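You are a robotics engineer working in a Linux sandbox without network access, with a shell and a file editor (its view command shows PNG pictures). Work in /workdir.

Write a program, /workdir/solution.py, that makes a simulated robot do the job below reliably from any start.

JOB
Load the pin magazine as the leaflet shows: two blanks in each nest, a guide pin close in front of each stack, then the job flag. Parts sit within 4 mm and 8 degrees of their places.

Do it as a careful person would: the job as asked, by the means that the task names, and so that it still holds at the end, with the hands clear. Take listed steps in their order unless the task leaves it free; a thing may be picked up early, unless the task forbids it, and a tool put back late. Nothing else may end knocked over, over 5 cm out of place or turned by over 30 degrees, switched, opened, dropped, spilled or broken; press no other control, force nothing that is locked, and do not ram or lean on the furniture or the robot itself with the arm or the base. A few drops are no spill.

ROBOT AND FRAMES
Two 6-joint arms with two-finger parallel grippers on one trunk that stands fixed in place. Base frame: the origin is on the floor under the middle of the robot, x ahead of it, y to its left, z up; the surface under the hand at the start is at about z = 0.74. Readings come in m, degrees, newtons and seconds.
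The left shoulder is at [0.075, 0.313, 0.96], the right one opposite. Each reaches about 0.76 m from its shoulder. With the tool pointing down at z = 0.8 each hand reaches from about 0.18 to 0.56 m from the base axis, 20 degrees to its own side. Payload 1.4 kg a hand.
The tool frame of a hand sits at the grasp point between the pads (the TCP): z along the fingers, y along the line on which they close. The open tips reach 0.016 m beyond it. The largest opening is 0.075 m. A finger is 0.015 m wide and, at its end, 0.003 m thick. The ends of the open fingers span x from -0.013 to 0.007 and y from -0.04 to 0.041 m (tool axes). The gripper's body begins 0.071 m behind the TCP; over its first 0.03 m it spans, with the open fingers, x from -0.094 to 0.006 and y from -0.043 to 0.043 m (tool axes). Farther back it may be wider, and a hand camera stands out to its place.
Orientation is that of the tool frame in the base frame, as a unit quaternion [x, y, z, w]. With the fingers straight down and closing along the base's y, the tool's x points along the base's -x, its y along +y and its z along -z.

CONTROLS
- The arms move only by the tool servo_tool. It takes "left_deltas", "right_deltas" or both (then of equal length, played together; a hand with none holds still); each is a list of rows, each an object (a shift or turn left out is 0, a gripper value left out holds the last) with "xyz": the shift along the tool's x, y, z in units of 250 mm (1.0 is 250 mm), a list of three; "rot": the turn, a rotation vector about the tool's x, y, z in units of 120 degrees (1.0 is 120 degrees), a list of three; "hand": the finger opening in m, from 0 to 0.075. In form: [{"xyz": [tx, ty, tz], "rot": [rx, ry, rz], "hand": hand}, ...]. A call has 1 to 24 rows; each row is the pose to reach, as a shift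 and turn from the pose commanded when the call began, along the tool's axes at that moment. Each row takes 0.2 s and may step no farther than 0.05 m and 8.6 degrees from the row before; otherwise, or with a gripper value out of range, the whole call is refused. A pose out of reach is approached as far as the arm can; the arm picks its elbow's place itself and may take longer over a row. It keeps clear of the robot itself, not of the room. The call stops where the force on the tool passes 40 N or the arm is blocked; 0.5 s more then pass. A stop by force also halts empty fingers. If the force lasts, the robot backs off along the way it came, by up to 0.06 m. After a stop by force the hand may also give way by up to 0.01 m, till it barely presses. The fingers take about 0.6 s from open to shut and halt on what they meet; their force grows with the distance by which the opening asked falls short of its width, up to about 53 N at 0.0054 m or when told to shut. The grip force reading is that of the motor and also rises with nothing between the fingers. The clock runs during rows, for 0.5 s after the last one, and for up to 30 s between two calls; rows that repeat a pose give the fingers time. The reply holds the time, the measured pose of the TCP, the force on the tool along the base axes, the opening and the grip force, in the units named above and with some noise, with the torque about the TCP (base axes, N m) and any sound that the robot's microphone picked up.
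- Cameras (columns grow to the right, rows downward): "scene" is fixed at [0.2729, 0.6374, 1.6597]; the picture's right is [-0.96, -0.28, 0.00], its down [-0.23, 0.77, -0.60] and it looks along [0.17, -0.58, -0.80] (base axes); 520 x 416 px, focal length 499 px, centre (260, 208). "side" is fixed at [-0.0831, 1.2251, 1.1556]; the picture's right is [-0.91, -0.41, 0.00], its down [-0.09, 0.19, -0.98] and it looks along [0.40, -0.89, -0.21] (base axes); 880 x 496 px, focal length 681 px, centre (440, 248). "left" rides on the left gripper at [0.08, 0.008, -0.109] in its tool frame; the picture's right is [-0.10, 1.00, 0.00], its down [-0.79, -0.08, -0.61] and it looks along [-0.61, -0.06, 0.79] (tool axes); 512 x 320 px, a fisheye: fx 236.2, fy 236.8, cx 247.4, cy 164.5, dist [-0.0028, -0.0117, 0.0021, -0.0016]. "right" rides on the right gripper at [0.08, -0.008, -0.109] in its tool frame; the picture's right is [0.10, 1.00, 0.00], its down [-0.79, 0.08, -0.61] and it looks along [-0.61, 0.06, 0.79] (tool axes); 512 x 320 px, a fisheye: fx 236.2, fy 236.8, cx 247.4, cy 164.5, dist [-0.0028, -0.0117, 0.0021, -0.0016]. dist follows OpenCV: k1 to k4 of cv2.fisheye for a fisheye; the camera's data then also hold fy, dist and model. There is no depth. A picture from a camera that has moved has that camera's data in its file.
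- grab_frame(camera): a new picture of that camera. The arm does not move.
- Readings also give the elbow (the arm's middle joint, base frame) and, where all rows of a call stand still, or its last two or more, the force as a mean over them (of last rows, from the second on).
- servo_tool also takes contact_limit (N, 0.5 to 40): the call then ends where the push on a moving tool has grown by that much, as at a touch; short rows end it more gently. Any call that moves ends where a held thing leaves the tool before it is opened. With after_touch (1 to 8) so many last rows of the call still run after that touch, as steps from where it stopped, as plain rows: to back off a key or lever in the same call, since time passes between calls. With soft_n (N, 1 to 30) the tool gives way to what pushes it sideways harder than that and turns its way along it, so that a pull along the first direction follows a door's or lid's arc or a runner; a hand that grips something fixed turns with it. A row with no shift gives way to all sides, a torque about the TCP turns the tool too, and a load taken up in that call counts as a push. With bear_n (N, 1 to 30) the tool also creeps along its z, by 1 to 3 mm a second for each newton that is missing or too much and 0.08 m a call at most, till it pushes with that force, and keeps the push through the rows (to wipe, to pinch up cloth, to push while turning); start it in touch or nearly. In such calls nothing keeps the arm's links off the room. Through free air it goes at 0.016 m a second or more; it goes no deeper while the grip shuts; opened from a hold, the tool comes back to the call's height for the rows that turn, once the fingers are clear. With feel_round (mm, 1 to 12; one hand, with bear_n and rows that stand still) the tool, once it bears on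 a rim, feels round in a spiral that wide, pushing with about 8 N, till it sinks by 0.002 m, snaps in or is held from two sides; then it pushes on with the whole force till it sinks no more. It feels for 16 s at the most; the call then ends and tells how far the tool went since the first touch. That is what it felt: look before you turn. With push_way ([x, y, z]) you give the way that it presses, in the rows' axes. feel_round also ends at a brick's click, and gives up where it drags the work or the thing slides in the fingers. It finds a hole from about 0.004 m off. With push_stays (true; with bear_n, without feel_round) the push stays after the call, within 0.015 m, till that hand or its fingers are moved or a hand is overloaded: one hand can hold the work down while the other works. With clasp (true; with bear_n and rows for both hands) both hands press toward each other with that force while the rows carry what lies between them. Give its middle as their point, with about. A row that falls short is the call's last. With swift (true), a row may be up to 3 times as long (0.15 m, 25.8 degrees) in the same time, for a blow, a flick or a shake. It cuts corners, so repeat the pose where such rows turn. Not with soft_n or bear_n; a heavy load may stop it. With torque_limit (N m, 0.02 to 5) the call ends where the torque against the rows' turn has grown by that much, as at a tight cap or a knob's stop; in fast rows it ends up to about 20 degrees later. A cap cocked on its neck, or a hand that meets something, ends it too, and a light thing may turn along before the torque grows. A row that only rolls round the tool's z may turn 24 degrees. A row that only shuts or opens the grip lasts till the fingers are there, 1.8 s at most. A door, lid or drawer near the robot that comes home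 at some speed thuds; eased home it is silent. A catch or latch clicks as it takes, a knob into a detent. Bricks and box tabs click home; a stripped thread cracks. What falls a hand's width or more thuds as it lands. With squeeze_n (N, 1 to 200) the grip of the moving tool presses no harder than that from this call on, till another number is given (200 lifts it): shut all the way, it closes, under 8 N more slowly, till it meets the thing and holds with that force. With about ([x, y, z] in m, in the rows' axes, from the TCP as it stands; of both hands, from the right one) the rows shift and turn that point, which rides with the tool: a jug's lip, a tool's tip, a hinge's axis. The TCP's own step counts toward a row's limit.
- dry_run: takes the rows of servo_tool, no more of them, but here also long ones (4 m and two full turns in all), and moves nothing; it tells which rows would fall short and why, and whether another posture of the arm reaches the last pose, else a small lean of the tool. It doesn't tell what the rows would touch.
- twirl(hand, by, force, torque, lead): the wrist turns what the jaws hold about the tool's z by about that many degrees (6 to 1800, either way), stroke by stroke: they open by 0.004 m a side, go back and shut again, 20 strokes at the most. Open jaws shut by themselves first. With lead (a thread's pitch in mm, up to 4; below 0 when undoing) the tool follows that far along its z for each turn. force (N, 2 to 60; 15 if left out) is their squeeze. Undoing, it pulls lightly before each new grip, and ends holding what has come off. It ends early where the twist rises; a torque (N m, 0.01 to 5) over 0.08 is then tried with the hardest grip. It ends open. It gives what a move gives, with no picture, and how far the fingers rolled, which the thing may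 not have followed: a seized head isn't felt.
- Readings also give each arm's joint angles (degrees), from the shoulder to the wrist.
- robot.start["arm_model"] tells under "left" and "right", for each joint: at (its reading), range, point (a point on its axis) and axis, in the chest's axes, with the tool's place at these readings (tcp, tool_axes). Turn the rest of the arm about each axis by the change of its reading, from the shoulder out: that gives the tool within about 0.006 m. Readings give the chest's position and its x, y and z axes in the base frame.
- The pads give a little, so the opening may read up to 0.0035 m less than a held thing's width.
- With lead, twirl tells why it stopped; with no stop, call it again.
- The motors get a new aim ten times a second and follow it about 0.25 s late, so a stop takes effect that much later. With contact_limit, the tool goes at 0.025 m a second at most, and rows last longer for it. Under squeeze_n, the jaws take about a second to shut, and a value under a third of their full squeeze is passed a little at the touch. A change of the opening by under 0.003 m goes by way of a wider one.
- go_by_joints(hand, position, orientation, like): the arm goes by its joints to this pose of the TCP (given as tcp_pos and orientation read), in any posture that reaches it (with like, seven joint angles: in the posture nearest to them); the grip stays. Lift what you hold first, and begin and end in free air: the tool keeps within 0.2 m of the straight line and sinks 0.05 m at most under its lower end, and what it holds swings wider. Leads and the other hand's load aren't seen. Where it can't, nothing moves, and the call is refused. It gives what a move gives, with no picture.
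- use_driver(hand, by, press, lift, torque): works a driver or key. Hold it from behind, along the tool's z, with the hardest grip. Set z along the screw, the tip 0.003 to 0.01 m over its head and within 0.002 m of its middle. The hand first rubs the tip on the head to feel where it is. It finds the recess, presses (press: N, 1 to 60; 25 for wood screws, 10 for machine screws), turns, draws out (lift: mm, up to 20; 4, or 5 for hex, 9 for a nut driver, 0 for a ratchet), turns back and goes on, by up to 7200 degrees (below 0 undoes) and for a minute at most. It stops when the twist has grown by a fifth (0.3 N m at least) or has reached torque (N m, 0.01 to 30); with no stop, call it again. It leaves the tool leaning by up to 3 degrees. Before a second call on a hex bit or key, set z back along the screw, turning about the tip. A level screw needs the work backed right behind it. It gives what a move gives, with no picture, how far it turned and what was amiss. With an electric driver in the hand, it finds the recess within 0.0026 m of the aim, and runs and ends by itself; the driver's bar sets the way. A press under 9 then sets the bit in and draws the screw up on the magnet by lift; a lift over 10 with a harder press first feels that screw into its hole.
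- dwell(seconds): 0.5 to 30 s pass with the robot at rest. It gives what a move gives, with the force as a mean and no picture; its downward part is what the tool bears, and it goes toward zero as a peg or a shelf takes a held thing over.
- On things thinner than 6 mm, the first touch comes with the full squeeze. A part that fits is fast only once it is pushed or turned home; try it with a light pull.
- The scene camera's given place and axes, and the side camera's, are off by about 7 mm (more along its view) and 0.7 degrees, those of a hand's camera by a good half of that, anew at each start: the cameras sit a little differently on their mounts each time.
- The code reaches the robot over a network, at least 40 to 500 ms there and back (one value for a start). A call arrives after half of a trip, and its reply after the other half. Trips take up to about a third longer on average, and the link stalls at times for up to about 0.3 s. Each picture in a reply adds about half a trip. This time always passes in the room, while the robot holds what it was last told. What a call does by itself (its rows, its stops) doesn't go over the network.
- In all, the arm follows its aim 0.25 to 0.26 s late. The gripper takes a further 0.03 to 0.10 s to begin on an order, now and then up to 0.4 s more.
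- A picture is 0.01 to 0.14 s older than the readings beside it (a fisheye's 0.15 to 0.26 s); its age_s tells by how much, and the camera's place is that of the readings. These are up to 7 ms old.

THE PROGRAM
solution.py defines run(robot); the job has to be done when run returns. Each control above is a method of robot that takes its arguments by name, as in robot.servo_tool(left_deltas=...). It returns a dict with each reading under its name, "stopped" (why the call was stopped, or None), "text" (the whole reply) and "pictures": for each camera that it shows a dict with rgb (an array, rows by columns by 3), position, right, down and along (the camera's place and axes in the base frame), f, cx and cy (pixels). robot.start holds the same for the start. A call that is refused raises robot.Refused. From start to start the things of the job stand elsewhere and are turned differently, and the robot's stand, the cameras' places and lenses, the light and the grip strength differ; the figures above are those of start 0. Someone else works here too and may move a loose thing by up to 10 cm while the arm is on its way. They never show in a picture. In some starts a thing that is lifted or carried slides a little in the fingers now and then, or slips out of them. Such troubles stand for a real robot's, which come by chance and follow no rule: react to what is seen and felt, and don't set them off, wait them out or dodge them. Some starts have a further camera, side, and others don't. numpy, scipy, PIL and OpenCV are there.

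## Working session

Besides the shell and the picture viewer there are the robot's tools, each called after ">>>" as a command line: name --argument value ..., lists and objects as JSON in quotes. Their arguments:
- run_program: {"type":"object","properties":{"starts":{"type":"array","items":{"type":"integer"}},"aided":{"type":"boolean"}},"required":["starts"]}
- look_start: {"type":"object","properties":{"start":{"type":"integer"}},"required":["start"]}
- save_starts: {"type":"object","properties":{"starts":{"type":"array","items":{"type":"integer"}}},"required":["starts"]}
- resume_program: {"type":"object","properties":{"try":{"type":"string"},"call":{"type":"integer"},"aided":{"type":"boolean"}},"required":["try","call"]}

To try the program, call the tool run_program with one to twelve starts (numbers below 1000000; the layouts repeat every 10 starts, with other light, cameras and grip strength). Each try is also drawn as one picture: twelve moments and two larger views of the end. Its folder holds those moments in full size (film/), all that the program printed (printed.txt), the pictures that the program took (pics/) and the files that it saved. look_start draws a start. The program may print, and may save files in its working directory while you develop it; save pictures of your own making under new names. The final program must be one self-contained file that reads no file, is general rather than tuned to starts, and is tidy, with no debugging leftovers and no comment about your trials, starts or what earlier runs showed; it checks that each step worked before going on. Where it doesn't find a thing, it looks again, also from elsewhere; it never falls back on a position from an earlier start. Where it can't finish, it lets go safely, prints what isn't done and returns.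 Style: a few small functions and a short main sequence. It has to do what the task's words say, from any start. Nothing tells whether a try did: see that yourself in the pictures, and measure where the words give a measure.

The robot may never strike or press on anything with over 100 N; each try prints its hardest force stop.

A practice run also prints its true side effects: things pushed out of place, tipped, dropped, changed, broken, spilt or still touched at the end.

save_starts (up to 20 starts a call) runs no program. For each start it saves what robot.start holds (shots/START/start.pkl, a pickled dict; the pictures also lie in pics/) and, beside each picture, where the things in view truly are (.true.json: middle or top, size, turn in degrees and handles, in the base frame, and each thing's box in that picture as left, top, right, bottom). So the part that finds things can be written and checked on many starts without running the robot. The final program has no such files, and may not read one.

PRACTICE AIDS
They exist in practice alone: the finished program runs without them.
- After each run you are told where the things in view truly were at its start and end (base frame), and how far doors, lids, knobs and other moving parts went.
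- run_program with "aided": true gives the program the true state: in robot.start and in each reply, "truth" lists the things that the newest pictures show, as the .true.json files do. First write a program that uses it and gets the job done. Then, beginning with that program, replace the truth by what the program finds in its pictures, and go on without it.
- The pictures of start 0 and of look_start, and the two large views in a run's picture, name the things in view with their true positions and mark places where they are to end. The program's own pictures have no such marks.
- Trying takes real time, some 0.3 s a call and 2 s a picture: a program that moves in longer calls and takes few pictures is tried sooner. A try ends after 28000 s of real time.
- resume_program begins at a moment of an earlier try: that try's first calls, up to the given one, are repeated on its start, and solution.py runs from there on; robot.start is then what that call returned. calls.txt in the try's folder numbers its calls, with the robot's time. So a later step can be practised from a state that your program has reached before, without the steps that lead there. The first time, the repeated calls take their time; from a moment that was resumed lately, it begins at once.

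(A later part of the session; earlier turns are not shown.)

```bash
cd /workdir && cat src/5_job.py
```

```text
# ---------------------------------------------------------------- the job

TRIES = 15
# Views of the magazine: how far along it, from what distance, at what pitch and swing of the hand.
BEARINGS = ((0, 0.34, 15, 0), (0, 0.3, 40, 0), (0.08, 0.26, 25, 35), (-0.08, 0.26, 25, -35))
# Views of the table: the bearing from the left arm's base, the distance from it and the pitch of the hand.
SWEEP = ((-25, 0.5, 15), (10, 0.5, 15), (-5, 0.64, 30), (-50, 0.42, 5), (40, 0.42, 5), (-5, 0.36, 0))
# Aims for a hole, in mm ahead of the hand: under load the foot of a pin skates away from it.
PECKS = (-0.5, -1.2, 0.2, -2, 1, -3)


def tool_for(move, front, lift, ahead=0):
    """The tool's pose that holds the part some mm in front of its end, above it and ahead of the hand."""
    tool = move.end @ inv(move.part.local)
    shift = np.array([0, -front, lift]) + ahead * np.cross(tool[:3, 1], UP)
    return move.seat.parent.pose @ shifted(tool, shift * MM)


class Loader:
    def __init__(self, robot):
        self.scene = Scene(robot)
        self.arms = self.scene.arms
        self.troubles = (Setback, robot.Refused)
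        self.tries = Counter()

    @property
    def held(self):
        return [arm.held for arm in self.arms if arm.held]

    def attempt(self, step, *arguments):
        try:
            step(*arguments)
        except self.troubles as trouble:
            DBG("SETBACK", step.__name__, trouble)  #D
            print(f"Setback: {trouble}.")
            return False
        return True

    def make_way(self, arm=None):
        for other in self.arms:
            if other is not arm:
                other.park()

    def look(self, arm, *wanted, again=True):
        """Take a picture with a hand and sight what it shows; tells whether the wanted things were found."""
        scene, view = self.scene, arm.view()
        near = sorted(scene.bodies, key=lambda body: norm(place_of(body.pose) - place_of(arm.pose)))
        wanted = [body for body in wanted if body.shape]
        loose = [body for body in near if body in wanted or body.parent is scene.table]
        found = {body: scene.track(view, body, body in loose, 0.5 if body in wanted else 0.8)
                 for body in dict.fromkeys([scene.magazine, scene.rack, *wanted, *near[:7]]) if body in near}
        lost = [body for body in loose if body.misses >= 2 and body not in self.held]
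        if any(body.parent is scene.rack for body in lost) and not found[scene.rack]:
            lost = [scene.rack]
        for body in lost:
            DBG("LOST", body.shape.name)  #D
            body.lose()
        gone = [body.shape.name for body in wanted if body not in scene.bodies]
        scene.survey(view)
        if gone:
            raise Setback(f"the {gone[0]} is not where it was")
        DBG("look", arm.side, DBG.true(scene, wanted[0]) if wanted else "", "F", arm.force)  #D
        if again and any(found[body] is False for body in wanted):
            scene.belief.widen(arm.slack, 3 * SLACK)
            return self.look(arm, *wanted, again=False)
        return all(found[body] for body in wanted)

    def look_at(self, arm, point, distance, pitch, swing=0, wanted=()):
        self.make_way(arm)
        arm.face(point, distance, pitch * DEG, swing * DEG)
        self.look(arm, *wanted)

    def visit(self, body, swing=0):
        """Look with the nearer hand at where a body is, or last was."""
        point = level(place_of(body.pose)) + (TABLE + 0.03) * UP
        arm = min(self.arms, key=lambda arm: norm(point - arm.linkage.base))
        pitch = np.interp(norm(level(point) - arm.linkage.base), (0.35, 0.7), (0, 35))
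        self.attempt(self.look_at, arm, point, 0.28, pitch, swing, [body] * (body in self.scene.bodies))

    def look_from_afar(self):
        scene = self.scene
        self.make_way()
        for name in scene.cameras:
            view = scene.fixed_view(name)
            for body in scene.bodies:
                scene.sight(view, body, 0.75)
            scene.survey(view)
        DBG("survey", len(scene.missing))  #D

    def search(self, wanted):
        """Look for wanted things that are missing: where they last were, all over the table, and from afar."""
        for swing, body in product((0, 35, -35), wanted):
            if not body.parent and body.was_seen:
                self.visit(body, swing)
        for views, arm in product((SWEEP[:2], SWEEP[2:]), self.arms):
            for angle, distance, pitch in views:
                if not all(body.parent for body in wanted):
                    base = arm.linkage.base
                    point = base + distance * heading(np.sign(base[1]) * angle * DEG) + TABLE * UP
                    self.attempt(self.look_at, arm, point, 0.32, pitch)
        if not all(body.parent for body in wanted):
            self.look_from_afar()

    def get_bearings(self):
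        """Find the things, and learn the errors of each arm from several views of the magazine."""
        magazine = self.scene.magazine
        self.look_from_afar()
        for arm, (along, distance, pitch, swing) in product(self.arms, BEARINGS):
            self.search([magazine])
            if not magazine.parent:
                raise Setback("the magazine is nowhere to be seen")
            self.attempt(self.look_at, arm, place_of(magazine.pose @ frame((along, 0, 0.03))), distance, pitch, swing)
            if not swing:
                arm.sight_fingers(arm.view())
        self.search(self.scene.things)

    def home_in(self, arm, wanted, goal_now, tolerance, point=PAD):
        """Creep and look by turns until a picture confirms that the tool is at the goal."""
        for _ in range(4):
            arm.settle(goal_now(), tolerance, point)
            seen = self.look(arm, *wanted)
            off = norm(apply(goal_now() - arm.pose, point[None])[0, :2])
            if seen and off < 1.6 * tolerance:
                return
        if off > 3 * tolerance:
            raise Setback(f"the {arm.side} hand stays {off / MM:.0f} mm off its goal")

    def check_room(self, move, tool):
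        points = jaw_points(move.part.shape, move.grip, PICK_GAP)
        if self.scene.clearance(tool, points, [move.part]) < -2 * MM - BRUSH * is_lying(move.start):
            raise Setback("something is in the hand's way")

    def approach(self, arm, part, goal_now, opening):
        """Bring the opened hand to a pose just over a part, and make sure that the part is there."""
        arm.cross_to(goal_now())
        arm.grip(opening)
        self.look(arm, part)
        arm.line(goal_now())
        if not self.look(arm, part):
            part.lose()
            raise Setback(f"the {part.shape.name} does not show clearly")

    def grasp(self, move):
        arm, part, grip = move.arm, move.part, move.grip
        part.put(part.parent, move.start, 0.6 * looseness(part, move.start))
        width = width_of(part.shape, grip)
        top = apply(part.pose, shape_points(part.shape))[:, 2].max()
        over = (top - apply(part.pose @ grip, TIP_CORNERS)[:, 2].min() + 14 * MM) * UP
        self.approach(arm, part, lambda: shifted(part.pose @ grip, over), width + PICK_GAP)
        self.check_room(move, part.pose @ grip)
        arm.settle(shifted(part.pose @ grip, over), PICK_GAP / 7)
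        arm.line(part.pose @ grip, 0.01)
        self.home_in(arm, [part], lambda: part.pose @ grip, 1.2 * MM)
        arm.grip(0)
        DBG("closed", arm.opening, arm.force)  #D
        if not 0.8 * width - 2 * MM < arm.opening < width + 2 * MM:
            shut = arm.opening
            part.lose()
            arm.grip(width + PICK_GAP)
            raise Setback(f"the fingers shut to {shut / MM:.0f} mm on a {part.shape.name}")
        play = pose_of(*twist_of(inv(arm.pose) @ part.pose @ grip) * [1, 0, 1, 0, 1, 0])
        part.put(arm, play @ inv(grip), (1 + is_lying(part.pose)) * spread((1.2, 0.5, 1.2), (0.4, 0.8, 0.4)))
        arm.load = part.shape.weight

    def bring(self, move, stand_off, hover):
        """Carry the part through the air till it hovers just in front of its seat."""
        arm, wanted = move.arm, [move.part, move.seat.parent]
        arm.line(shifted(arm.pose, 35 * MM * UP), 0.007)
        arm.cross_to(tool_for(move, stand_off, hover))
        self.look(arm, *wanted)
        if not self.scene.is_free(move.seat):
            raise Setback("something is in the part's way")
        arm.line(tool_for(move, stand_off, hover + 8), 0.015)
        self.look(arm, *wanted)
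        arm.line(tool_for(move, stand_off / 4, hover + 2), 0.008)

    def line_up(self, move, tolerance, *offsets):
        self.home_in(move.arm, [move.part, move.seat.parent], lambda: tool_for(move, *offsets), tolerance,
                     place_of(move.part.local))

    def set_down(self, move):
        """Lower the part with a small push backward, so that a blank lies against its fixed pins."""
        self.bring(move, 20, 3)
        self.line_up(move, MM, 1.5, 3)
        move.arm.line(tool_for(move, -2, 1), 0.002, free=False)
        move.arm.load = 0
        move.arm.line(tool_for(move, -2, -1), 0.002, free=False)

    def insert(self, move):
        """Lower a pin or the flag into its hole; if it catches on the rim, lift it and aim a little aside."""
        arm, part, plate = move.arm, move.part, move.seat.parent
        rim = PLATE - move.end[2, 3] / MM

        def depth():
            self.look(arm, part, plate)
            DBG("depth", ahead, place_of(inv(plate.pose @ move.seat.pose) @ part.pose) / MM + [0, 0, HOLE_FLOOR - PLATE])  #D
            return PLATE - (inv(plate.pose) @ part.pose)[2, 3] / MM

        self.bring(move, 8, rim + 5)
        for ahead in PECKS:
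            self.line_up(move, 0.8 * MM, 0, rim + 5, ahead)
            for push in (0, 2.5):
                arm.line(tool_for(move, 0, rim - 4, ahead), 0.003, free=False, push=push)
            if depth() > 1.5:
                arm.line(tool_for(move, 0, 0), 0.003, free=False)
                if depth() > 6.5:
                    return
            arm.line(tool_for(move, 0, rim + 7), 0.005, free=False)
            self.scene.belief.widen(part.slot, spread(0, (0, 1.5, 0)))
            self.look(arm, part, plate)
        raise Setback(f"the {part.shape.name} does not go into its hole")

    def let_go(self, move):
        arm, part, seat = move.arm, move.part, move.seat
        stands = is_blank(part.shape) and not is_lying(seat.pose)
        rest = shifted(seat.pose, stands * level(place_of(inv(seat.parent.pose) @ part.pose - seat.pose)))
        width = width_of(part.shape, inv(part.local))
        part.put(seat.parent, rest, 0.6 * looseness(seat, rest) + in_hole(seat) * spread(2.5 * UP, 0))
        arm.grip(width + RELEASE_GAP)
        arm.load = 0
        arm.line(shifted(arm.pose, 0.04 * UP - 4 * MM * seat.parent.pose[:3, 1]), 0.008)
        if stands and arm.pose[2, 2] > -0.65:  # a flat hand sees it only edge-on
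            arm.face(place_of(part.pose), 0.24, 25 * DEG)
        self.look(arm, part)

    def carry(self, move):
        DBG("MOVE", move.seat.name, move.arm.side, round(move.cost, 1), "pitch", round(np.degrees(np.arccos(-move.grip[2, 2]))), "spin", round(wrapped(bearing(move.end[:3, 1]) - np.pi) / DEG), "tip", apply(move.grip, TIP[None])[0] * 1e3, "off", place_of(move.end - move.seat.pose) * 1e3)  #D
        self.make_way(move.arm)
        if not move.arm.held:
            self.grasp(move)
        if in_hole(move.seat):
            self.insert(move)
        else:
            self.set_down(move)
        self.let_go(move)

    def nudge(self, move):
        arm, part = move.arm, move.part
        DBG("MOVE nudge", arm.side, round(move.cost, 1), "pitch", round(np.degrees(np.arccos(-move.start[2, 2]))), "roll", round(np.degrees(np.arcsin(move.start[2, 1]))), move.seat.name, "spin", round(wrapped(bearing(move.start[:3, 1]) - bearing(self.scene.magazine.pose[:3, 0]) - np.pi) / DEG), "tip", apply(move.start, TIP[None])[0] / MM, DBG.true(self.scene, part))  #D

        def start(lift=0.0):
            return shifted(move.start, place_of(part.pose) + lift * UP)

        self.make_way(arm)
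        self.approach(arm, part, lambda: start(0.03), move.opening)
        arm.settle(start(0.03), 3 * MM, tries=3)
        arm.line(start(), 0.005)
        arm.settle(start(), 2 * MM, tries=3)
        arm.follow(arm.angles + move.sweep, free=False)
        arm.line(shifted(arm.pose, 0.04 * UP), 0.008)
        part.put(move.seat.parent, move.seat.pose, looseness(move.seat, move.seat.pose))
        self.visit(part)
        self.search([part])
        DBG("nudged", DBG.true(self.scene, part))  #D

    def put_aside(self):
        for part, spot in zip(self.held, free_spots(self.scene, 1)):
            part.parent.lay_down(spot)

    def parts_for(self, seat):
        """The parts to choose from: what is held, what is nearly in place, what is astray, or the spare ones."""
        scene = self.scene
        if self.held or scene.occupant(seat)[0]:
            return self.held or [scene.occupant(seat)[0]]
        seated = [scene.occupant(other)[0] for other in scene.seats]
        spare = [body for body in scene.bodies if body.shape is seat.shape and body not in seated]
        astray = [body for body in spare if is_lying(body.pose)
                  or body.parent is not scene.rack and body.pose[2, 3] > TABLE + 3 * MM]
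        if not spare or not scene.magazine.parent:
            raise Setback(f"no {seat.shape.name} is in sight" if scene.magazine.parent else "the magazine is gone")
        return astray[:1] or spare

    def plans_for(self, parts, seat):
        """Ways to go on; each is for when those before it offer no move."""
        scene = self.scene
        there = scene.occupant(seat)[0] if seat else None
        if parts == [there] and is_blank(seat.shape):
            yield [pushes(scene, there, seat)]
        fits = seat and parts[0].shape is seat.shape and there in (None, parts[0])
        yield carries(scene, parts, seat if fits else None)
        if not self.held:
            yield clearings(scene, parts)

    def work_on(self, seat):
        """Make one move toward filling a seat; without a seat, put aside what is held."""
        DBG.states[DBG.n] = dump_state(self)  #D
        variety = 0.5 * max(self.tries[seat.name] - 3, 0) if seat else 2
        parts, random = self.parts_for(seat), self.scene.belief.random
        move = next(filter(None, (cheapest(plan, random, variety) for plan in self.plans_for(parts, seat))), None)
        if not move:
            self.put_aside()
            for part in parts:
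                self.visit(part)
            raise Setback(f"no grip brings a {parts[0].shape.name} to its place")
        if isinstance(move, Nudge):
            self.nudge(move)
        else:
            self.carry(move)

    def recover(self):
        """After a setback, feel what is still held and look for what is missing."""
        for part in self.held:
            arm = part.parent
            if not self.attempt(arm.grip, 0) and arm.opening < EMPTY:
                part.lose()
        self.search(self.scene.things)

    def open_seats(self, current=None):
        """The seats whose part is not in place; the current one is judged more strictly at first."""
        return [seat for seat in self.scene.seats if self.scene.occupant(seat)[1]
                > (min(0.4 + 0.1 * self.tries[seat.name], 0.9) if seat is current else 0.9)]

    def inspect(self):
        """Look over the loaded magazine with both hands; a part that neither finds counts as missing."""
        scene = self.scene
        parts = [body for body in scene.bodies if body.shape.tip_heights]
        for body in parts:
            body.misses = 0
        for arm in self.arms:
            self.make_way(arm)
            arm.face(place_of(scene.magazine.pose) + 0.05 * UP, 0.28, 25 * DEG)
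            view = arm.view()
            for body in scene.bodies:
                scene.track(view, body, False)
            DBG("inspect", [body.misses for body in parts])  #D
        for body in parts:
            DBG("final", body.shape.name, DBG.true(scene, body))  #D
            if body.misses == len(self.arms):
                body.lose()

    def load(self):
        seat = None
        while seats := self.open_seats(seat):
            seat = seats[0]
            self.tries[seat.name] += 1
            if self.tries[seat.name] > TRIES:
                return
            if not self.attempt(self.work_on, seat):
                self.attempt(self.recover)
            if not self.open_seats(seat):
                self.attempt(self.inspect)

    def finish(self):
        """Put down what is held, clear the hands away and report."""
        for _ in range(2):
            if self.held and not self.attempt(self.work_on, None):
                self.attempt(self.recover)
        self.attempt(self.put_aside)
        self.attempt(self.make_way)
        left = [seat.name for seat in self.open_seats()]
        print(f"Not done: {', '.join(left)}." if left else "The magazine is loaded.")


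def run(robot):
    loader = Loader(robot)
    if loader.attempt(loader.get_bearings):
        loader.load()
    loader.finish()
```

```bash
cd /workdir && sed -n 30,375p src/2_vision.py
```

```text
        """How the pose that pose_now() gives moves, in its own axes, with each number."""
        back, poses, slots = inv(pose_now()), [], slots[self.cov[slots, slots] > 0]
        for i in slots:
            self.mean[i] += 1e-5
            poses.append(pose_now())
            self.mean[i] -= 1e-5
        slope = np.zeros((6, len(self.mean)))
        slope[:, slots] = twist_of(back @ np.array(poses)).T / 1e-5
        return slope


class Body:
    """A thing that rides on a parent: another thing, an arm or nothing. Its error is in the parent's axes;
    in a hand it turns about the pads, and z runs along the thing."""

    def __init__(self, belief, shape, parent=None, home=np.eye(4), sigma=np.zeros(6)):
        self.belief, self.shape, self.slot = belief, shape, belief.add(sigma)
        self.parent, self.home, self.misses, self.patches = parent, home, 0, []

    def put(self, parent, home, sigma):
        self.parent, self.home, self.misses = parent, home, 0
        self.belief.forget(self.slot, sigma)

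    def lose(self):
        """Count it as missing, but remember where it last was."""
        if isinstance(self.parent, Arm):
            self.parent.load = 0
        self.put(None, self.pose, 0)
        self.patches = []

    @property
    def was_seen(self):
        return self.pose[2, 3] > 0

    @property
    def local(self):
        if isinstance(self.parent, Arm):
            pivot = frame(PAD, np.arctan2(self.home[0, 2], self.home[2, 2]) * Y)
            return pivot @ self.belief.error(self.slot) @ inv(pivot) @ self.home
        local = self.belief.error(self.slot) @ self.home
        local[:3, 3] = place_of(self.home) + self.belief.mean[self.slot[:3]]
        return local

    @property
    def pose(self):
        return self.parent.pose @ self.local if self.parent else self.local

    @property
    def slots(self):
        return np.r_[self.slot, self.parent.slots] if self.parent else self.slot


def camera_pose(picture):
    axes = np.column_stack([picture["right"], picture["down"], picture["along"]])
    return frame(picture["position"], turn_of(axes))


class View:
    """A picture with the camera (a Body) that took it."""

    def __init__(self, picture, camera, opening=None):
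        self.camera, self.opening = camera, opening
        self.focal = np.array([picture["f"], picture.get("fy", picture["f"])])
        self.centre = np.array([picture["cx"], picture["cy"]])
        self.fisheye = np.r_[picture["dist"][::-1], 1] if picture.get("model") == "fisheye" else None
        self.image = cv2.GaussianBlur(np.float32(picture["rgb"]), (0, 0), 0.7)
        self.blurs = {}
        rows, columns = np.indices(self.image.shape[:2])
        blind = np.pad(np.zeros_like(rows[4:-4, 4:-4], bool), 4, constant_values=True)
        if self.fisheye is not None:
            blind |= np.hypot(columns - self.centre[0], rows - self.centre[1]) > 1.04 * self.focal[0]
        self.in_frame = np.float32(~blind)
        self.beside_hand = self.in_frame if opening is None else self.in_frame * ~self.hand_mask()

    def hand_mask(self):
        mask = np.zeros(self.image.shape[:2], np.uint8)
        for points in (finger_points(self.opening, 1), finger_points(self.opening, -1), palm_points(self.opening)):
            for piece in (points[points[:, 2] > -0.021], points[points[:, 2] < -0.019]):
                if len(piece):
                    pixels = self.project(apply(inv(self.camera.local), piece))
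                    cv2.fillConvexPoly(mask, cv2.convexHull(np.int32(pixels)), 1)
        return cv2.dilate(mask, np.ones((7, 7))) > 0

    def project(self, points):
        """Pixels of points that are given in the camera's axes."""
        if self.fisheye is None:
            return points[..., :2] / np.maximum(points[..., 2:], MM) * self.focal + self.centre
        angle = np.minimum(np.arctan2(norm(points[..., :2], axis=-1, keepdims=True), points[..., 2:]), 1.6)
        return unit(points[..., :2]) * angle * np.polyval(self.fisheye, angle ** 2) * self.focal + self.centre

    def pixels(self, points):
        return self.project(apply(inv(self.camera.pose), points))

    def shows_plainly(self, places):
        """Whether places on the ground are seen steeply enough, and by a hand from near enough."""
        rays = place_of(self.camera.pose) - places
        return (unit(rays)[..., 2] > 0.22) & (norm(rays, axis=-1) < (np.inf if self.opening is None else 0.45))

    @cached_property
    def colours(self):
        return colour_maps(self)

    def blurred(self, sigma):
        if sigma not in self.blurs:
            self.blurs[sigma] = cv2.GaussianBlur(self.image, (0, 0), sigma)
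        return self.blurs[sigma]


def sample(image, pixels, how=cv2.INTER_LINEAR):
    grid = np.float32(pixels.reshape(-1, *pixels.shape[-2:]))
    found = cv2.remap(image, grid, None, how, borderMode=cv2.BORDER_REPLICATE)
    return found.reshape(pixels.shape[:-1] + image.shape[2:])


def contrast(outside, inside, polarity):
    change = outside - inside
    light, hue = change.mean(-1), 1.5 * (change[..., 0] - change[..., 2])
    return np.where(polarity == 0, np.hypot(light, hue), polarity * light)


def edge_geometry(view, pose, outline):
    """Pixels and outward normals of an outline, and how far each moves outward with the pose."""
    points = outline[:, :3]
    pixels = view.project(apply(pose, points))
    flow = np.stack([view.project(apply(pose, points + 1e-5 * axis)) - pixels for axis in np.eye(3)], -1) / 1e-5
    tangent, outward = (np.einsum("nij,nj->ni", flow, outline[:, i:i + 3]) for i in (3, 6))
    normals = unit(tangent[:, ::-1] * [-1, 1])
    normals *= np.where((normals * outward).sum(1) < 0, -1, 1)[:, None]
    along = np.einsum("ni,nij->nj", normals, flow)
    return pixels, normals, np.column_stack([along, np.cross(points, along)])


def nearest_edges(view, pixels, normals, polarity, reach):
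    """Distance to the likeliest edge along each normal, and its strength from 0 to 1."""
    steps = np.arange(-reach - 1, reach + 1.1, 0.5)
    colours = sample(view.image, pixels[:, None] + normals[:, None] * steps[:, None], cv2.INTER_CUBIC)
    slope = contrast(colours[:, 2:], colours[:, :-2], polarity[:, None]) / (colours.mean((1, 2))[:, None] + 20)
    before, here, after, steps = slope[:, :-2], slope[:, 1:-1], slope[:, 2:], steps[2:-2]
    peaks = np.where((here >= before) & (here > after) & (here > 0.02), here, 0)
    best = np.arange(len(pixels)), (np.sqrt(peaks) * np.exp(-(steps / reach) ** 2)).argmax(1)
    between = 0.25 * (before - after)[best] / np.minimum((before - 2 * here + after)[best], -1e-6)
    strength = np.clip((peaks[best] - 0.02) / 0.04, 0, 1)
    return np.where(strength > 0, steps[best[1]] + between, 0), strength


def rough_match(view, pose, outline, cov, random):
    """The small move of the pose, drawn from cov, that best lays the outline on the picture."""
    outline = outline[::1 + len(outline) // 120]
    _, normals, slope = edge_geometry(view, pose, outline)
    doubt = np.sqrt(np.einsum("ni,ij,nj->n", slope, cov, slope).mean())
    root, middle, scatter = np.linalg.cholesky(cov), np.zeros(6), 2.5 * np.eye(6)
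    for turn, gap in enumerate(np.geomspace(np.clip(doubt / 2, 1.5, 6), 1.5, 9 if doubt > 4 else 4)):
        draws = random.multivariate_normal(middle, scatter, 300 if turn or doubt < 4 else 2500)
        moves = draws @ root.T
        pixels = view.project(apply(pose @ frame(moves[:, :3], moves[:, 3:]), outline[:, :3]))
        outside, inside = (sample(view.blurred(round(gap) / 2), pixels + way * gap * normals) for way in (1, -1))
        edge = np.tanh(5 * contrast(outside, inside, outline[:, 9]) / ((outside + inside).mean(-1) + 40))
        score = (edge * sample(view.in_frame, pixels)).sum(1) - 0.3 * (draws ** 2).sum(1)
        best = draws[np.argsort(-score)[:25]]
        middle, scatter = best.mean(0), 1.3 * np.cov(best.T) + 1e-3 * np.eye(6)
    return root @ middle


def pin_rise(view, pin):
    """How much higher than believed the smooth shank of a held pin ends above the fingertips; 0 if unseen."""
    solid, eye = PIN.solids[0], place_of(inv(pin.pose) @ view.camera.pose)
    heights = apply(inv(pin.local), TIP_CORNERS)[:, 2].min() + np.arange(2, 42, 0.5) * MM
    across = solid.half[0] * heading(bearing(eye) + np.linspace(-0.6, 0.6, 7))
    pixels = view.pixels(apply(pin.pose, across + np.outer(heights, UP)[:, None]))
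    shades = np.log(sample(view.image, pixels).mean(-1) + 20)
    change = abs(shades[2:] - shades[:-2]).mean(1)
    DBG.cands.append(change)  #D
    ends = np.flatnonzero((change[:-1] > 0.075) & (change[:-1] > change[1:]))
    return heights[ends[0] + 1] - solid.height + solid.chamfer[1] if len(ends) else 0.0


def hole_gapes(view, part):
    """Whether the hole in which a part should stand shows dark and empty."""
    plate = part.parent.shape.solids[0]
    mouth = level(place_of(part.home)) + (plate.foot[2] + plate.height) * UP
    points = np.vstack([mouth, mouth + 11 * MM * heading(np.arange(0, 360, 30) * DEG)])
    pixels = view.pixels(apply(part.parent.pose, points))
    shades = sample(view.image, pixels).mean(-1) + 5
    return sample(view.beside_hand, pixels)[0] > 0.5 and shades[0] < 0.3 * np.percentile(shades[1:], 18)


def match(view, body, outline_now, least, off=np.inf):
    """The share of an outline that fits the picture; from the least share on, it corrects the belief."""
    belief = body.belief

    def seen_pose():
        return inv(view.camera.pose) @ body.pose @ belief.error(belief.jitter)

    outline = outline_now()
    if len(outline) < 10:
        return 0.0
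    belief.forget(belief.jitter, spread(norm(place_of(seen_pose())) + 0.05, 0.05))
    prior, slots = belief.mean.copy(), np.r_[view.camera.slots, body.slots, belief.jitter]
    slope = belief.slope(seen_pose, slots)
    cov = slope @ belief.cov @ slope.T
    ray = unit(place_of(inv(seen_pose())))
    across = np.pad(np.eye(3) - np.outer(ray, ray), (0, 3))
    move = rough_match(view, seen_pose(), outline, inv(inv(cov) + across / off ** 2), belief.random)
    belief.mean += belief.cov @ slope.T @ np.linalg.solve(cov, move)
    for reach in (5, 4, 3, 2.5, 2, 2):
        if reach in (5, 3):
            outline, slope = outline_now(), belief.slope(seen_pose, slots)
            cross = belief.cov @ slope.T
            cov = np.pad(slope @ cross, (0, 1)) + np.diag([0] * 6 + [0.2 ** 2])  # the last: blur's bias
        if len(outline) < 10:
            belief.mean = prior
            return 0.0
        pixels, normals, rows = edge_geometry(view, seen_pose(), outline)
        gaps, strength = nearest_edges(view, pixels, normals, outline[:, 9], reach)
        wanted, misses = gaps + rows @ slope @ (belief.mean - prior), gaps
        rows = np.column_stack([rows, np.ones(len(rows))])
        for _ in range(3):
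            weighted = rows.T * strength / (1 + (misses / (0.35 * reach)) ** 2) ** 2
            gain = np.linalg.solve(np.eye(7) + weighted @ rows @ cov, weighted)
            misses = wanted - rows @ cov @ gain @ wanted
        belief.mean = prior + cross @ (gain @ wanted)[:6]
    share = np.mean((strength > 0.25) & (abs(misses) < 1))
    surprise = np.sqrt((gain @ wanted) @ cov @ (gain @ wanted))
    DBG.match(view, body, pixels, normals, gaps, strength, misses, share, surprise, least)  #D
    share *= surprise < 8
    if share < least:
        belief.mean = prior
        return share
    belief.cov -= cross @ (gain @ rows)[:6, :6] @ cross.T
    belief.cov = (belief.cov + belief.cov.T) / 2
    return share


# ---------------------------------------------------------------- finding things on the table

CELL = 3 * MM
PLAN = np.stack(np.meshgrid(np.arange(0.2, 0.95, CELL), np.arange(-0.75, 0.75, CELL), TABLE, indexing="ij"),
                -1)[:, :, 0]
IN_REACH = np.hypot(PLAN[..., 0] - 0.06, abs(PLAN[..., 1]) - 0.3) < 0.79


def ramp(value, start, end):
    return np.clip((value - start) / (end - start), 0, 1)


def colour_maps(view):
    """How much each pixel looks like each material, judged against the table's colour."""
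    pixels = view.pixels(PLAN[25:170:4, 80:-80:4])
    colours = sample(view.image, pixels)[sample(view.beside_hand, pixels) > 0.5]
    brown = colours[colours[:, 0] > 1.12 * colours[:, 2]]
    table = np.median(brown, 0) if len(brown) else view.image.mean((0, 1))
    red, green, blue = np.moveaxis(np.log((view.image + 8) / (table + 8)), 2, 0)
    cool = blue - red
    grey = ramp(cool, 0.08, 0.2) * ramp(cool, 0.8, 0.65)
    return {"metal": np.maximum(grey * ramp(red, -0.6, -0.35), ramp(blue, 0.35, 0.5) * ramp(red, 0, 0.1)),
            "black": np.maximum(grey * ramp(red, -0.1, -0.35), ramp(red, -0.7, -1) * ramp(cool, 0.8, 0.65)),
            "blue": ramp(cool, 0.6, 0.8),
            "yellow": ramp(2 * green - red - blue, 0.12, 0.32),
            "table": ramp(abs(cool), 0.2, 0.08) * ramp(red, -0.9, -0.6)}


def stencil(solid, yaw, margin):
    """The solid's footprint, grown by margin, on cells of the plan."""
    count = int((norm(solid.half) + 0.02) / CELL)
    steps = np.arange(-count, count + 1) * CELL
    points = apply(frame(turn=-yaw * UP), lattice(steps, steps, [0.5]))
    inside = solid_distance(solid._replace(height=1.0), points) < margin
    return np.float32(inside.reshape(len(steps), -1))


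def candidates(view, ground, wanted, solid, count):
    """Scores and poses on the ground, best first, where the solid's footprint has the wanted colour."""
    floors = [view.pixels(ground + z * UP) for z in (0.15 * solid.height, solid.height)]
    low, top = (sample(wanted, pixels) for pixels in floors)
    filled = 0.35 * low + 0.65 * top if solid.is_round else np.minimum(low, top)
    plain = (0.4 * view.colours["table"] + 0.6 * (1 - wanted)) * view.beside_hand
    free = np.maximum(*(sample(plain, pixels) for pixels in floors))
    yaws = [0] if solid.is_round else np.arange(0, 180, 3) * DEG
    scores = []
    for yaw in yaws:
        inside, ring = stencil(solid, yaw, 0), stencil(solid, yaw, 12 * MM) - stencil(solid, yaw, 3 * MM)
        scores.append(cv2.filter2D(filled, -1, inside / inside.sum()) * cv2.filter2D(free, -1, ring / ring.sum()))
    score = np.max(scores, 0) * view.shows_plainly(ground) * IN_REACH
    yaw, found = np.take(yaws, np.argmax(scores, 0)), []
    while len(found) < count and score.max() > 0.3:
        best = np.unravel_index(score.argmax(), score.shape)
        found.append((score[best], frame(ground[best], yaw[best] * UP)))
        score[norm(PLAN - PLAN[best], axis=2) < max(2 * solid.half.min(), 0.035)] = 0
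    return found


class Patch:
    """A patch in a picture that may be a fallen part, and the places on the ground that lie behind it."""

    def __init__(self, view, mask, unhidden, places):
        self.view, self.to_camera, self.eye = view, inv(view.camera.pose), place_of(view.camera.pose)
        self.place, self.foot = places.mean(0), places[np.argsort(norm(places - self.eye, axis=1))[:12]].mean(0)
        self.outside = cv2.distanceTransform(np.uint8(unhidden & ~mask), cv2.DIST_L2, 3)
        self.inside, self.size = np.argwhere(mask.T)[::1 + mask.sum() // 50], np.sqrt(mask.sum())

    def confirms(self, other):
        return norm(self.place - other.place) < 0.035 and norm(self.eye - other.eye) > 0.04

    def misfit(self, clouds):
        """How far each cloud of points strays beyond the patch and leaves it unfilled, as a share of its size."""
        pixels = self.view.project(apply(self.to_camera, clouds))
        unfilled = cdist(pixels.reshape(-1, 2), self.inside).reshape(*pixels.shape[:2], -1).min(1)
        return (sample(self.outside, pixels).mean(1) + unfilled.mean(1)) / self.size


def resting(body):
    """Where on its parent a body is to be sought: a hole keeps it in place."""
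    return body.home if in_hole(body) and body.shape is PIN else body.local


def whereabouts(body):
    """The poses on its parent to try for a body that does not show where it was; in a hand it slides down."""
    if isinstance(body.parent, Arm) and body.shape is not PIN:
        return shifted(body.local, np.outer((-10, -5, 0), body.parent.pose[2, :3]) * MM)
    return [resting(body)]


def looseness(thing, pose):
    """How far a body, or a part at a seat, may be from a pose on its parent."""
    if isinstance(thing.parent, Arm):
        return spread((1, 0.4, 1), (0.5, 1, 0.5)) if thing.shape is PIN else spread((1.5, 0.4, 2.5), (0.5, 4, 0.5))
    if in_hole(thing):
        return spread((0.4, 0.4, 0), (1.2, 1.2, 4 * (thing.shape is FLAG)))
    if is_lying(pose):
        return spread((4, 4, 0), (0, 0, 5)) if is_blank(thing.shape) else spread((2, 2, 1), 2)
    return spread((4, 4, 0), (0, 0, 2 * (not thing.shape.solids[-1].is_round)))


class Scene:
    """The things on the table, and what the cameras tell about them."""

    def __init__(self, robot):
        self.robot, self.belief = robot, Belief()
        self.cameras = {name: Body(self.belief, None, None, camera_pose(picture), spread(7, 0.6))
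                        for name, picture in sorted(robot.start["pictures"].items()) if name in ("scene", "side")}
        self.table, self.magazine, self.rack = (Body(self.belief, shape) for shape in (None, MAGAZINE, RACK))
        self.things = [self.magazine, self.rack] + [Body(self.belief, shape) for shape in 4 * [LARGE, SMALL]]
        for shape, place in zip(4 * [PIN] + [FLAG], RACK_HOLES):
            self.things.append(Body(self.belief, shape, self.rack, frame(place), spread((0.4, 0.4, 0), 0.5)))
        self.seats = seats_of(self.magazine)
        self.arms = [Arm(self, side) for side in ("left", "right")]
```

```bash
cd /workdir && cat src/3_arm.py; cat build.py; ls
```

```text
# ---------------------------------------------------------------- arms

JOINTS = [0, 1, 3, 4, 5, 6]
FRICTION = np.array([0.25, 0.78, 0.42, 0.4, 0.34, 0.4]) * DEG
STIFFNESS = np.array([80, 80, 80, 10, 10, 10])  # N m / rad
OWN_LOAD = 0.5  # N of the hand's weight that the motors don't make up for
SLACK = np.array([0.1, 0.15, 0.15, 0.25, 0.25, 0.25]) * DEG
BACKLASH, STEP_NOISE, STAND_TILT = 0.13 * DEG, 0.08 * DEG, -0.9 * DEG
JOINT_CHOICES = np.array(list(product((0, 1), repeat=6)))
EMPTY = 5 * MM
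SAFE_HEIGHT, SAFE_RADIUS = TABLE + 0.125, 0.57


def pose_gap(goal, pose):
    """Shift and turn from a pose to the goal, along the base axes."""
    turn = goal[..., :3, :3] @ np.swapaxes(pose[..., :3, :3], -1, -2)
    return np.concatenate([place_of(goal) - place_of(pose), turn_of(turn)], -1)


def steps_between(start, end, stride):
    """Evenly spaced poses after start and up to end, none more than one servo row apart."""
    shift, turn = twist_of(inv(start) @ end).reshape(2, 3)
    count = 1 + int(max(norm(shift) / stride, norm(turn) / (8 * DEG)))
    shares = np.arange(1, count + 1)[:, None] / count
    return start @ frame(shares * shift, shares * turn)


class Linkage:
    """The kinematics of one arm."""

    def __init__(self, start, side):
        model = {key: np.array(value, float) for key, value in start["arm_model"][side].items()}
        chest = frame(start["chest position"], turn_of(np.array(start["chest axes"]).T))
        self.tool = chest @ frame(model["tcp"], turn_of(model["tool_axes"].T))
        self.points, self.axes = apply(chest, model["point"][JOINTS]), unit(model["axis"][JOINTS]) @ chest[:3, :3].T
        self.zero, self.base = model["at"][JOINTS] * DEG, level(self.points[0])
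        self.low = (model["range"][JOINTS, 0] + [5, 5, 18, 4, 5, 5]) * DEG
        self.high = (model["range"][JOINTS, 1] - [5, 5, 15, 4, 5, 5]) * DEG
        self.screws = np.zeros((6, 4, 4))
        self.screws[:, :3, :3] = np.cross(np.eye(3), self.axes[:, None])
        self.screws[:, :3, 3] = np.cross(self.points, self.axes)

    def links(self, angles):
        turn = (angles - self.zero)[..., None, None]
        links = np.eye(4) + np.sin(turn) * self.screws + (1 - np.cos(turn)) * (self.screws @ self.screws)
        for i in range(1, 6):
            links[..., i, :, :] = links[..., i - 1, :, :] @ links[..., i, :, :]
        return links

    def forward(self, angles):
        return self.links(angles)[..., 5, :, :] @ self.tool

    def jacobian(self, angles):
        links = self.links(angles)
        axes = (links[..., :3, :3] @ self.axes[..., None])[..., 0]
        levers = place_of(links[..., 5:, :, :] @ self.tool) - apply(links, self.points[:, None])[..., 0, :]
        return np.swapaxes(np.concatenate([np.cross(axes, levers), axes], -1), -1, -2)

    def limited(self, angles):
        return np.clip(angles, self.low, self.high)

    def facing(self, goals):
        """A relaxed posture turned toward each goal."""
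        swing = wrapped(bearing(place_of(goals) - self.base) - bearing(self.points[3] - self.base))
        relaxed = np.r_[self.zero[0], np.array([30, 90, 45, 90, 0]) * DEG]
        return relaxed + np.multiply.outer(swing * self.axes[0, 2], np.eye(6)[0])

    def inverse(self, goals, angles, error):
        """Readings that bring the tool nearest to the goals, place before turn, if the joints are off by error."""
        for lever in np.r_[np.geomspace(0.3, 0.05, 10), [0.05] * 4]:
            weights = np.repeat([1, lever], 3)[:, None]
            gap = weights * pose_gap(goals, self.forward(angles + error))[..., None]
            slopes = np.swapaxes(weights * self.jacobian(angles + error), -1, -2)
            damping = (1e-6 + 0.2 * (gap ** 2).sum(-2, keepdims=True)) * np.eye(6)
            for _ in range(2):
                step = np.linalg.solve(slopes @ np.swapaxes(slopes, -1, -2) + damping, slopes @ gap)[..., 0]
                slopes = slopes * np.where(step > 0, angles < self.high, angles > self.low)[..., None]
            angles = self.limited(angles + step)
        return angles


class Arm:
    """One arm with its camera. Its pose is where the tool is believed to be, not where it is read."""

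    shape = None

    def __init__(self, scene, side):
        self.scene, self.side, self.robot, self.belief = scene, side, scene.robot, scene.belief
        self.linkage = Linkage(self.robot.start, side)
        self.stand = Body(self.belief, None, None, frame(self.linkage.points[0], STAND_TILT * Y),
                          spread((8, 3, 2.5), (0.2, 0.4, 0)))
        self.offset = self.belief.add(np.array([0.7, 0.9, 0.7, 2.2, 2.3, 2.7]) * DEG)
        self.sag = self.belief.add(np.array([0, 1, 0.8, 1, 1.5, 0]) * DEG)
        self.slack = self.belief.add(SLACK)
        self.slots = np.r_[self.stand.slot, self.offset, self.sag, self.slack]
        self.angles, self.lash, self.droop, self.load = self.linkage.zero, 0.0, np.zeros(6), 0.0
        self.read(self.robot.start)
        self.aim, self.was_stopped = self.linkage.forward(self.angles), False
        mount = inv(self.aim) @ camera_pose(self.robot.start["pictures"][side])
        self.camera = Body(self.belief, None, self, mount, spread((3, 3, 6), 0.4))

    def read(self, reply):
        angles = np.array(reply[f"{self.side}_joint angles"])[JOINTS] * DEG
        slopes = self.linkage.jacobian(angles)[:3]
        gap = reply[f"{self.side}_tcp_pos"] - place_of(self.linkage.forward(angles))
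        angles += slopes.T @ np.linalg.solve(slopes @ slopes.T + 0.003 * np.eye(3), gap)
        change = angles - self.angles
        self.belief.forget(self.slack, SLACK, np.exp(-0.01 - norm(change) / (25 * DEG)))
        self.lash = np.clip(self.lash - change[0], -BACKLASH, BACKLASH)
        self.angles, self.levers, self.opening = angles, slopes[2], reply[f"{self.side}_opening"]
        self.force = np.array(reply[f"{self.side}_ft_force"])  #D

    @property
    def error(self):
        mean = self.belief.mean
        return mean[self.offset] + mean[self.sag] * self.levers + mean[self.slack] + self.lash * np.eye(6)[0]

    @property
    def pose(self):
        return self.poses_at(self.angles)

    @property
    def held(self):
        return next((body for body in self.scene.bodies if body.parent is self), None)

    @property
    def drift(self):
        return self.stand.pose @ frame(-self.linkage.points[0])

    def poses_at(self, angles):
        return self.drift @ self.linkage.forward(angles + self.error)

    def solve(self, goals, near=None):
        near = self.linkage.facing(goals) if near is None else near
        return self.linkage.inverse(inv(self.drift) @ goals, near, self.error)

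    def view(self):
        return View(self.robot.grab_frame(camera=self.side)["pictures"][self.side], self.camera, self.opening)

    def send(self, aims, **hand):
        for first in range(0, len(aims), 24):
            chunk = np.array(aims[first:first + 24])
            rows = [{"xyz": (step[:3] / 0.25).tolist(), "rot": (step[3:] / (120 * DEG)).tolist(), **hand}
                    for step in twist_of(inv(self.aim) @ chunk)]
            reply = self.robot.servo_tool(**{f"{self.side}_deltas": rows})
            self.read(reply)
            self.aim = chunk[-1]
            if reply["stopped"] or "out of reach" in reply["text"]:
                for arm in self.scene.arms:
                    arm.aim, arm.was_stopped = arm.linkage.forward(arm.angles), True
                raise Setback(f"the {self.side} arm stopped: {reply['stopped'] or 'out of reach'}")
            if self.held and self.opening < EMPTY:
                raise Setback(f"the {self.held.shape.name} is no longer between the fingers")

    def renew_aim(self):
        """After a stop of either arm the commanded pose is known only roughly, so command one outright."""
        self.was_stopped = False
        self.read(self.robot.go_by_joints(
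            hand=self.side, position=place_of(self.aim).tolist(), like=np.insert(self.angles / DEG, 2, 0).tolist(),
            orientation=Rotation.from_matrix(self.aim[:3, :3]).as_quat().tolist()))

    def grip(self, opening):
        self.send([self.aim] * 3, hand=float(np.clip(opening, 0, WIDEST)))

    def follow(self, path, free=True, push=0):
        """Pass through rows of joint readings, leading each joint by its friction and droop; push is in N, down."""
        ways = np.tanh(np.diff(np.vstack([self.angles, path]), axis=0) / (0.05 * DEG))
        aims = [self.aim]
        lift = (OWN_LOAD + self.load - push) * self.linkage.jacobian(path)[:, 2] / STIFFNESS
        led = np.maximum(path + lift + self.droop + FRICTION * ways, self.linkage.low - 2.2 * DEG)
        for aim in self.linkage.forward(led):
            aims += list(steps_between(aims[-1], aim, 0.048))
        self.send(aims[1:] + aims[-1:] * 2)
        DBG.moves.append((self.side, DBG.n, free, path[-1], self.droop + lift[-1], ways[-1], self.angles, bool(self.held)))  #D
        if free:
            self.droop = np.clip(self.droop + 0.45 * (path[-1] - self.angles), -2.2 * DEG, 2.2 * DEG)

    def line(self, goal, stride=0.02, free=True, push=0):
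        path = [self.angles]
        for pose in steps_between(self.pose, goal, stride):
            path.append(self.solve(pose, path[-1]))
        self.follow(np.array(path[1:]), free, push)

    def settle(self, goal, tolerance, point=PAD, tries=8):
        """Creep until a point of the tool is where the goal has it, moving as few joints as will do."""
        weights = np.array([1, 1, 0.6, 0.04, 0.04, 0.02])
        for allowed in np.linspace(tolerance, 1.6 * tolerance, tries):
            gap = weights * pose_gap(goal @ frame(point), self.pose @ frame(point))
            DBG.line.append(f"({norm(gap) * 1e3:.1f})")  #D
            if norm(gap[:3]) < allowed and norm(gap[3:]) < max(allowed, MM):
                return
            slopes = self.linkage.jacobian(self.angles + self.error)
            slopes[:3] += np.cross(slopes[3:].T, self.pose[:3, :3] @ point).T
            choices = weights[:, None] * slopes * JOINT_CHOICES[1:, None]
            steps = self.linkage.limited(self.angles + np.linalg.pinv(choices) @ gap) - self.angles
            left = gap - np.einsum("nij,nj->ni", choices, steps)
            cost = (left ** 2).sum(1) + STEP_NOISE ** 2 * (choices ** 2).sum((1, 2)) + 1e-4 * (steps ** 2).sum(1)
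            self.follow(self.angles + steps[[cost.argmin()]])

    def raised(self, poses):
        """The poses lifted till the hand and its load are above all things."""
        points = hand_points(self.opening)
        if self.held:
            points = np.vstack([points, apply(self.held.local, shape_points(self.held.shape))])
        return shifted(poses, np.maximum(SAFE_HEIGHT - apply(poses, points)[..., 2:].min(-2), 0) * UP)

    def cross_to(self, goal):
        """Rise, and swing to a pose straight above the goal with the hand drawn in."""
        above = self.raised(self.pose)
        if above[2, 3] > self.pose[2, 3] + 5 * MM:
            self.line(above)
        if self.was_stopped:
            self.renew_aim()
        end = self.solve(self.raised(goal), self.solve(goal))
        path = np.linspace(self.angles, end, 3 + int(abs(end - self.angles).max() / (5 * DEG)))
        poses = self.raised(self.poses_at(path))
        out = level(place_of(poses)) - self.linkage.base
        swung = np.minimum(abs(bearing(out) - bearing(out[0])), abs(bearing(out) - bearing(out[-1])))
        inward = np.clip(norm(out, axis=1) - SAFE_RADIUS, 0, swung)
        self.follow(self.solve(shifted(poses, -inward[:, None] * unit(out)), path)[1:])

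    def park(self):
        out = np.sign(self.linkage.base[1]) * 80 * DEG
        goal = shifted(hand_turn(out, 15 * DEG), self.linkage.base + 0.27 * heading(out) + 0.98 * UP)
        if norm(place_of(goal) - place_of(self.pose)) > 0.06:
            self.cross_to(goal)

    def face(self, point, distance, pitch, swing=0.0):
        """Bring the camera to look at a point from above the things."""
        turn = hand_turn(bearing(point - self.linkage.base) + swing, pitch)
        sighted = place_of(self.camera.local) + distance * unit(np.array([-0.35, 0, 0.94]))
        self.cross_to(shifted(turn, point - turn[:3, :3] @ sighted))
        if not self.held and self.opening < 0.9 * WIDEST:
            self.grip(WIDEST)

    def lay_down(self, spot):
        """Lower what is held onto the table as it sits in the fingers, and let go."""
        part, turn = self.held, hand_turn(bearing(spot - self.linkage.base), 25 * DEG)
        points = apply(turn, np.vstack([TIP_CORNERS, apply(part.local, shape_points(part.shape))]))
        goal = shifted(turn, spot - points[points[:, 2].argmin()])
        self.cross_to(goal)
        self.line(goal, 0.01, free=False)
        part.lose()
        self.grip(WIDEST)

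    def sight_fingers(self, view):
        return match(view, self, lambda: fingers_outline(self.opening), 0.6)

import glob,sys
src=''.join(open(f).read() for f in sorted(glob.glob('/workdir/src/*.py')))
dev=src+'\n'+open('/workdir/dbg.py').read()
open('/workdir/dev.py','w').write(dev)
mode=sys.argv[1] if len(sys.argv)>1 else 'none'
if mode=='final':
    open('/workdir/solution.py','w').write(''.join(l for l in src.splitlines(True) if not l.rstrip().endswith('#D')).rstrip()+'\n')
elif mode!='none':
    extra=open(mode).read() if mode!='dev' else ''
    open('/workdir/solution.py','w').write(dev+extra+'''
_run=run
def run(robot):
    import contextlib,traceback
    r=Recorder(robot); t=_tm.process_time()
    with open('out.txt','w') as f, contextlib.redirect_stdout(f):
        try: _run(r)
        except Exception: print(traceback.format_exc())
        finally: DBG('cpu',round(_tm.process_time()-t)); r.save()
    print(''.join(l for l in open('out.txt') if not l.startswith(('[','      see')))[-200:])
''')
L1.py
build.py
dbg.py
dev.py
dr.py
ed.py
ev.sh
fall.py
fits.pkl
fits2.pkl
judge.py
kin.py
lay.py
lg.sh
lib0.py
lib1.py
mont.py
mont2.py
nv.sh
obs.pkl
ov.py
ovm.py
pas.py
pics
rp.py
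runs
seen.pkl
sheet.py
shots
solution.py
src
src_v1
src_v2
src_v3
src_v4
src_v5
src_v6
src_v7
src_v8
st.py
start0
t1.py
t10.py
t11.py
t12.py
t13.py
t14.py
t15.py
t16.py
t17.py
t18.py
t19.py
t2.py
t20.py
t21.py
t22.py
t23.py
t24.py
t25.py
t26.py
t27.py
t28.py
t29.py
t3.py
t30.py
t31.py
t32.py
t33.py
t34.py
t35.py
t36.py
t37.py
t38.py
t39.py
t4.py
t40.py
t41.py
t42.py
t5.py
t6.py
t7.py
t8.py
t9.py
tf.py
tf2.py
tf3.py
th.py
tm.py
tp.py
tp2.py
tp3.py
tp4.py
tp5.py
tq.py
tq2.py
ts.py
v
vis0.py
vis1.py
x1.py
x2.py
x3.py
x4.py
x5.py
x6.py
x7.py
x8.py
x9.py
z.py
zc.py
zm.py
```

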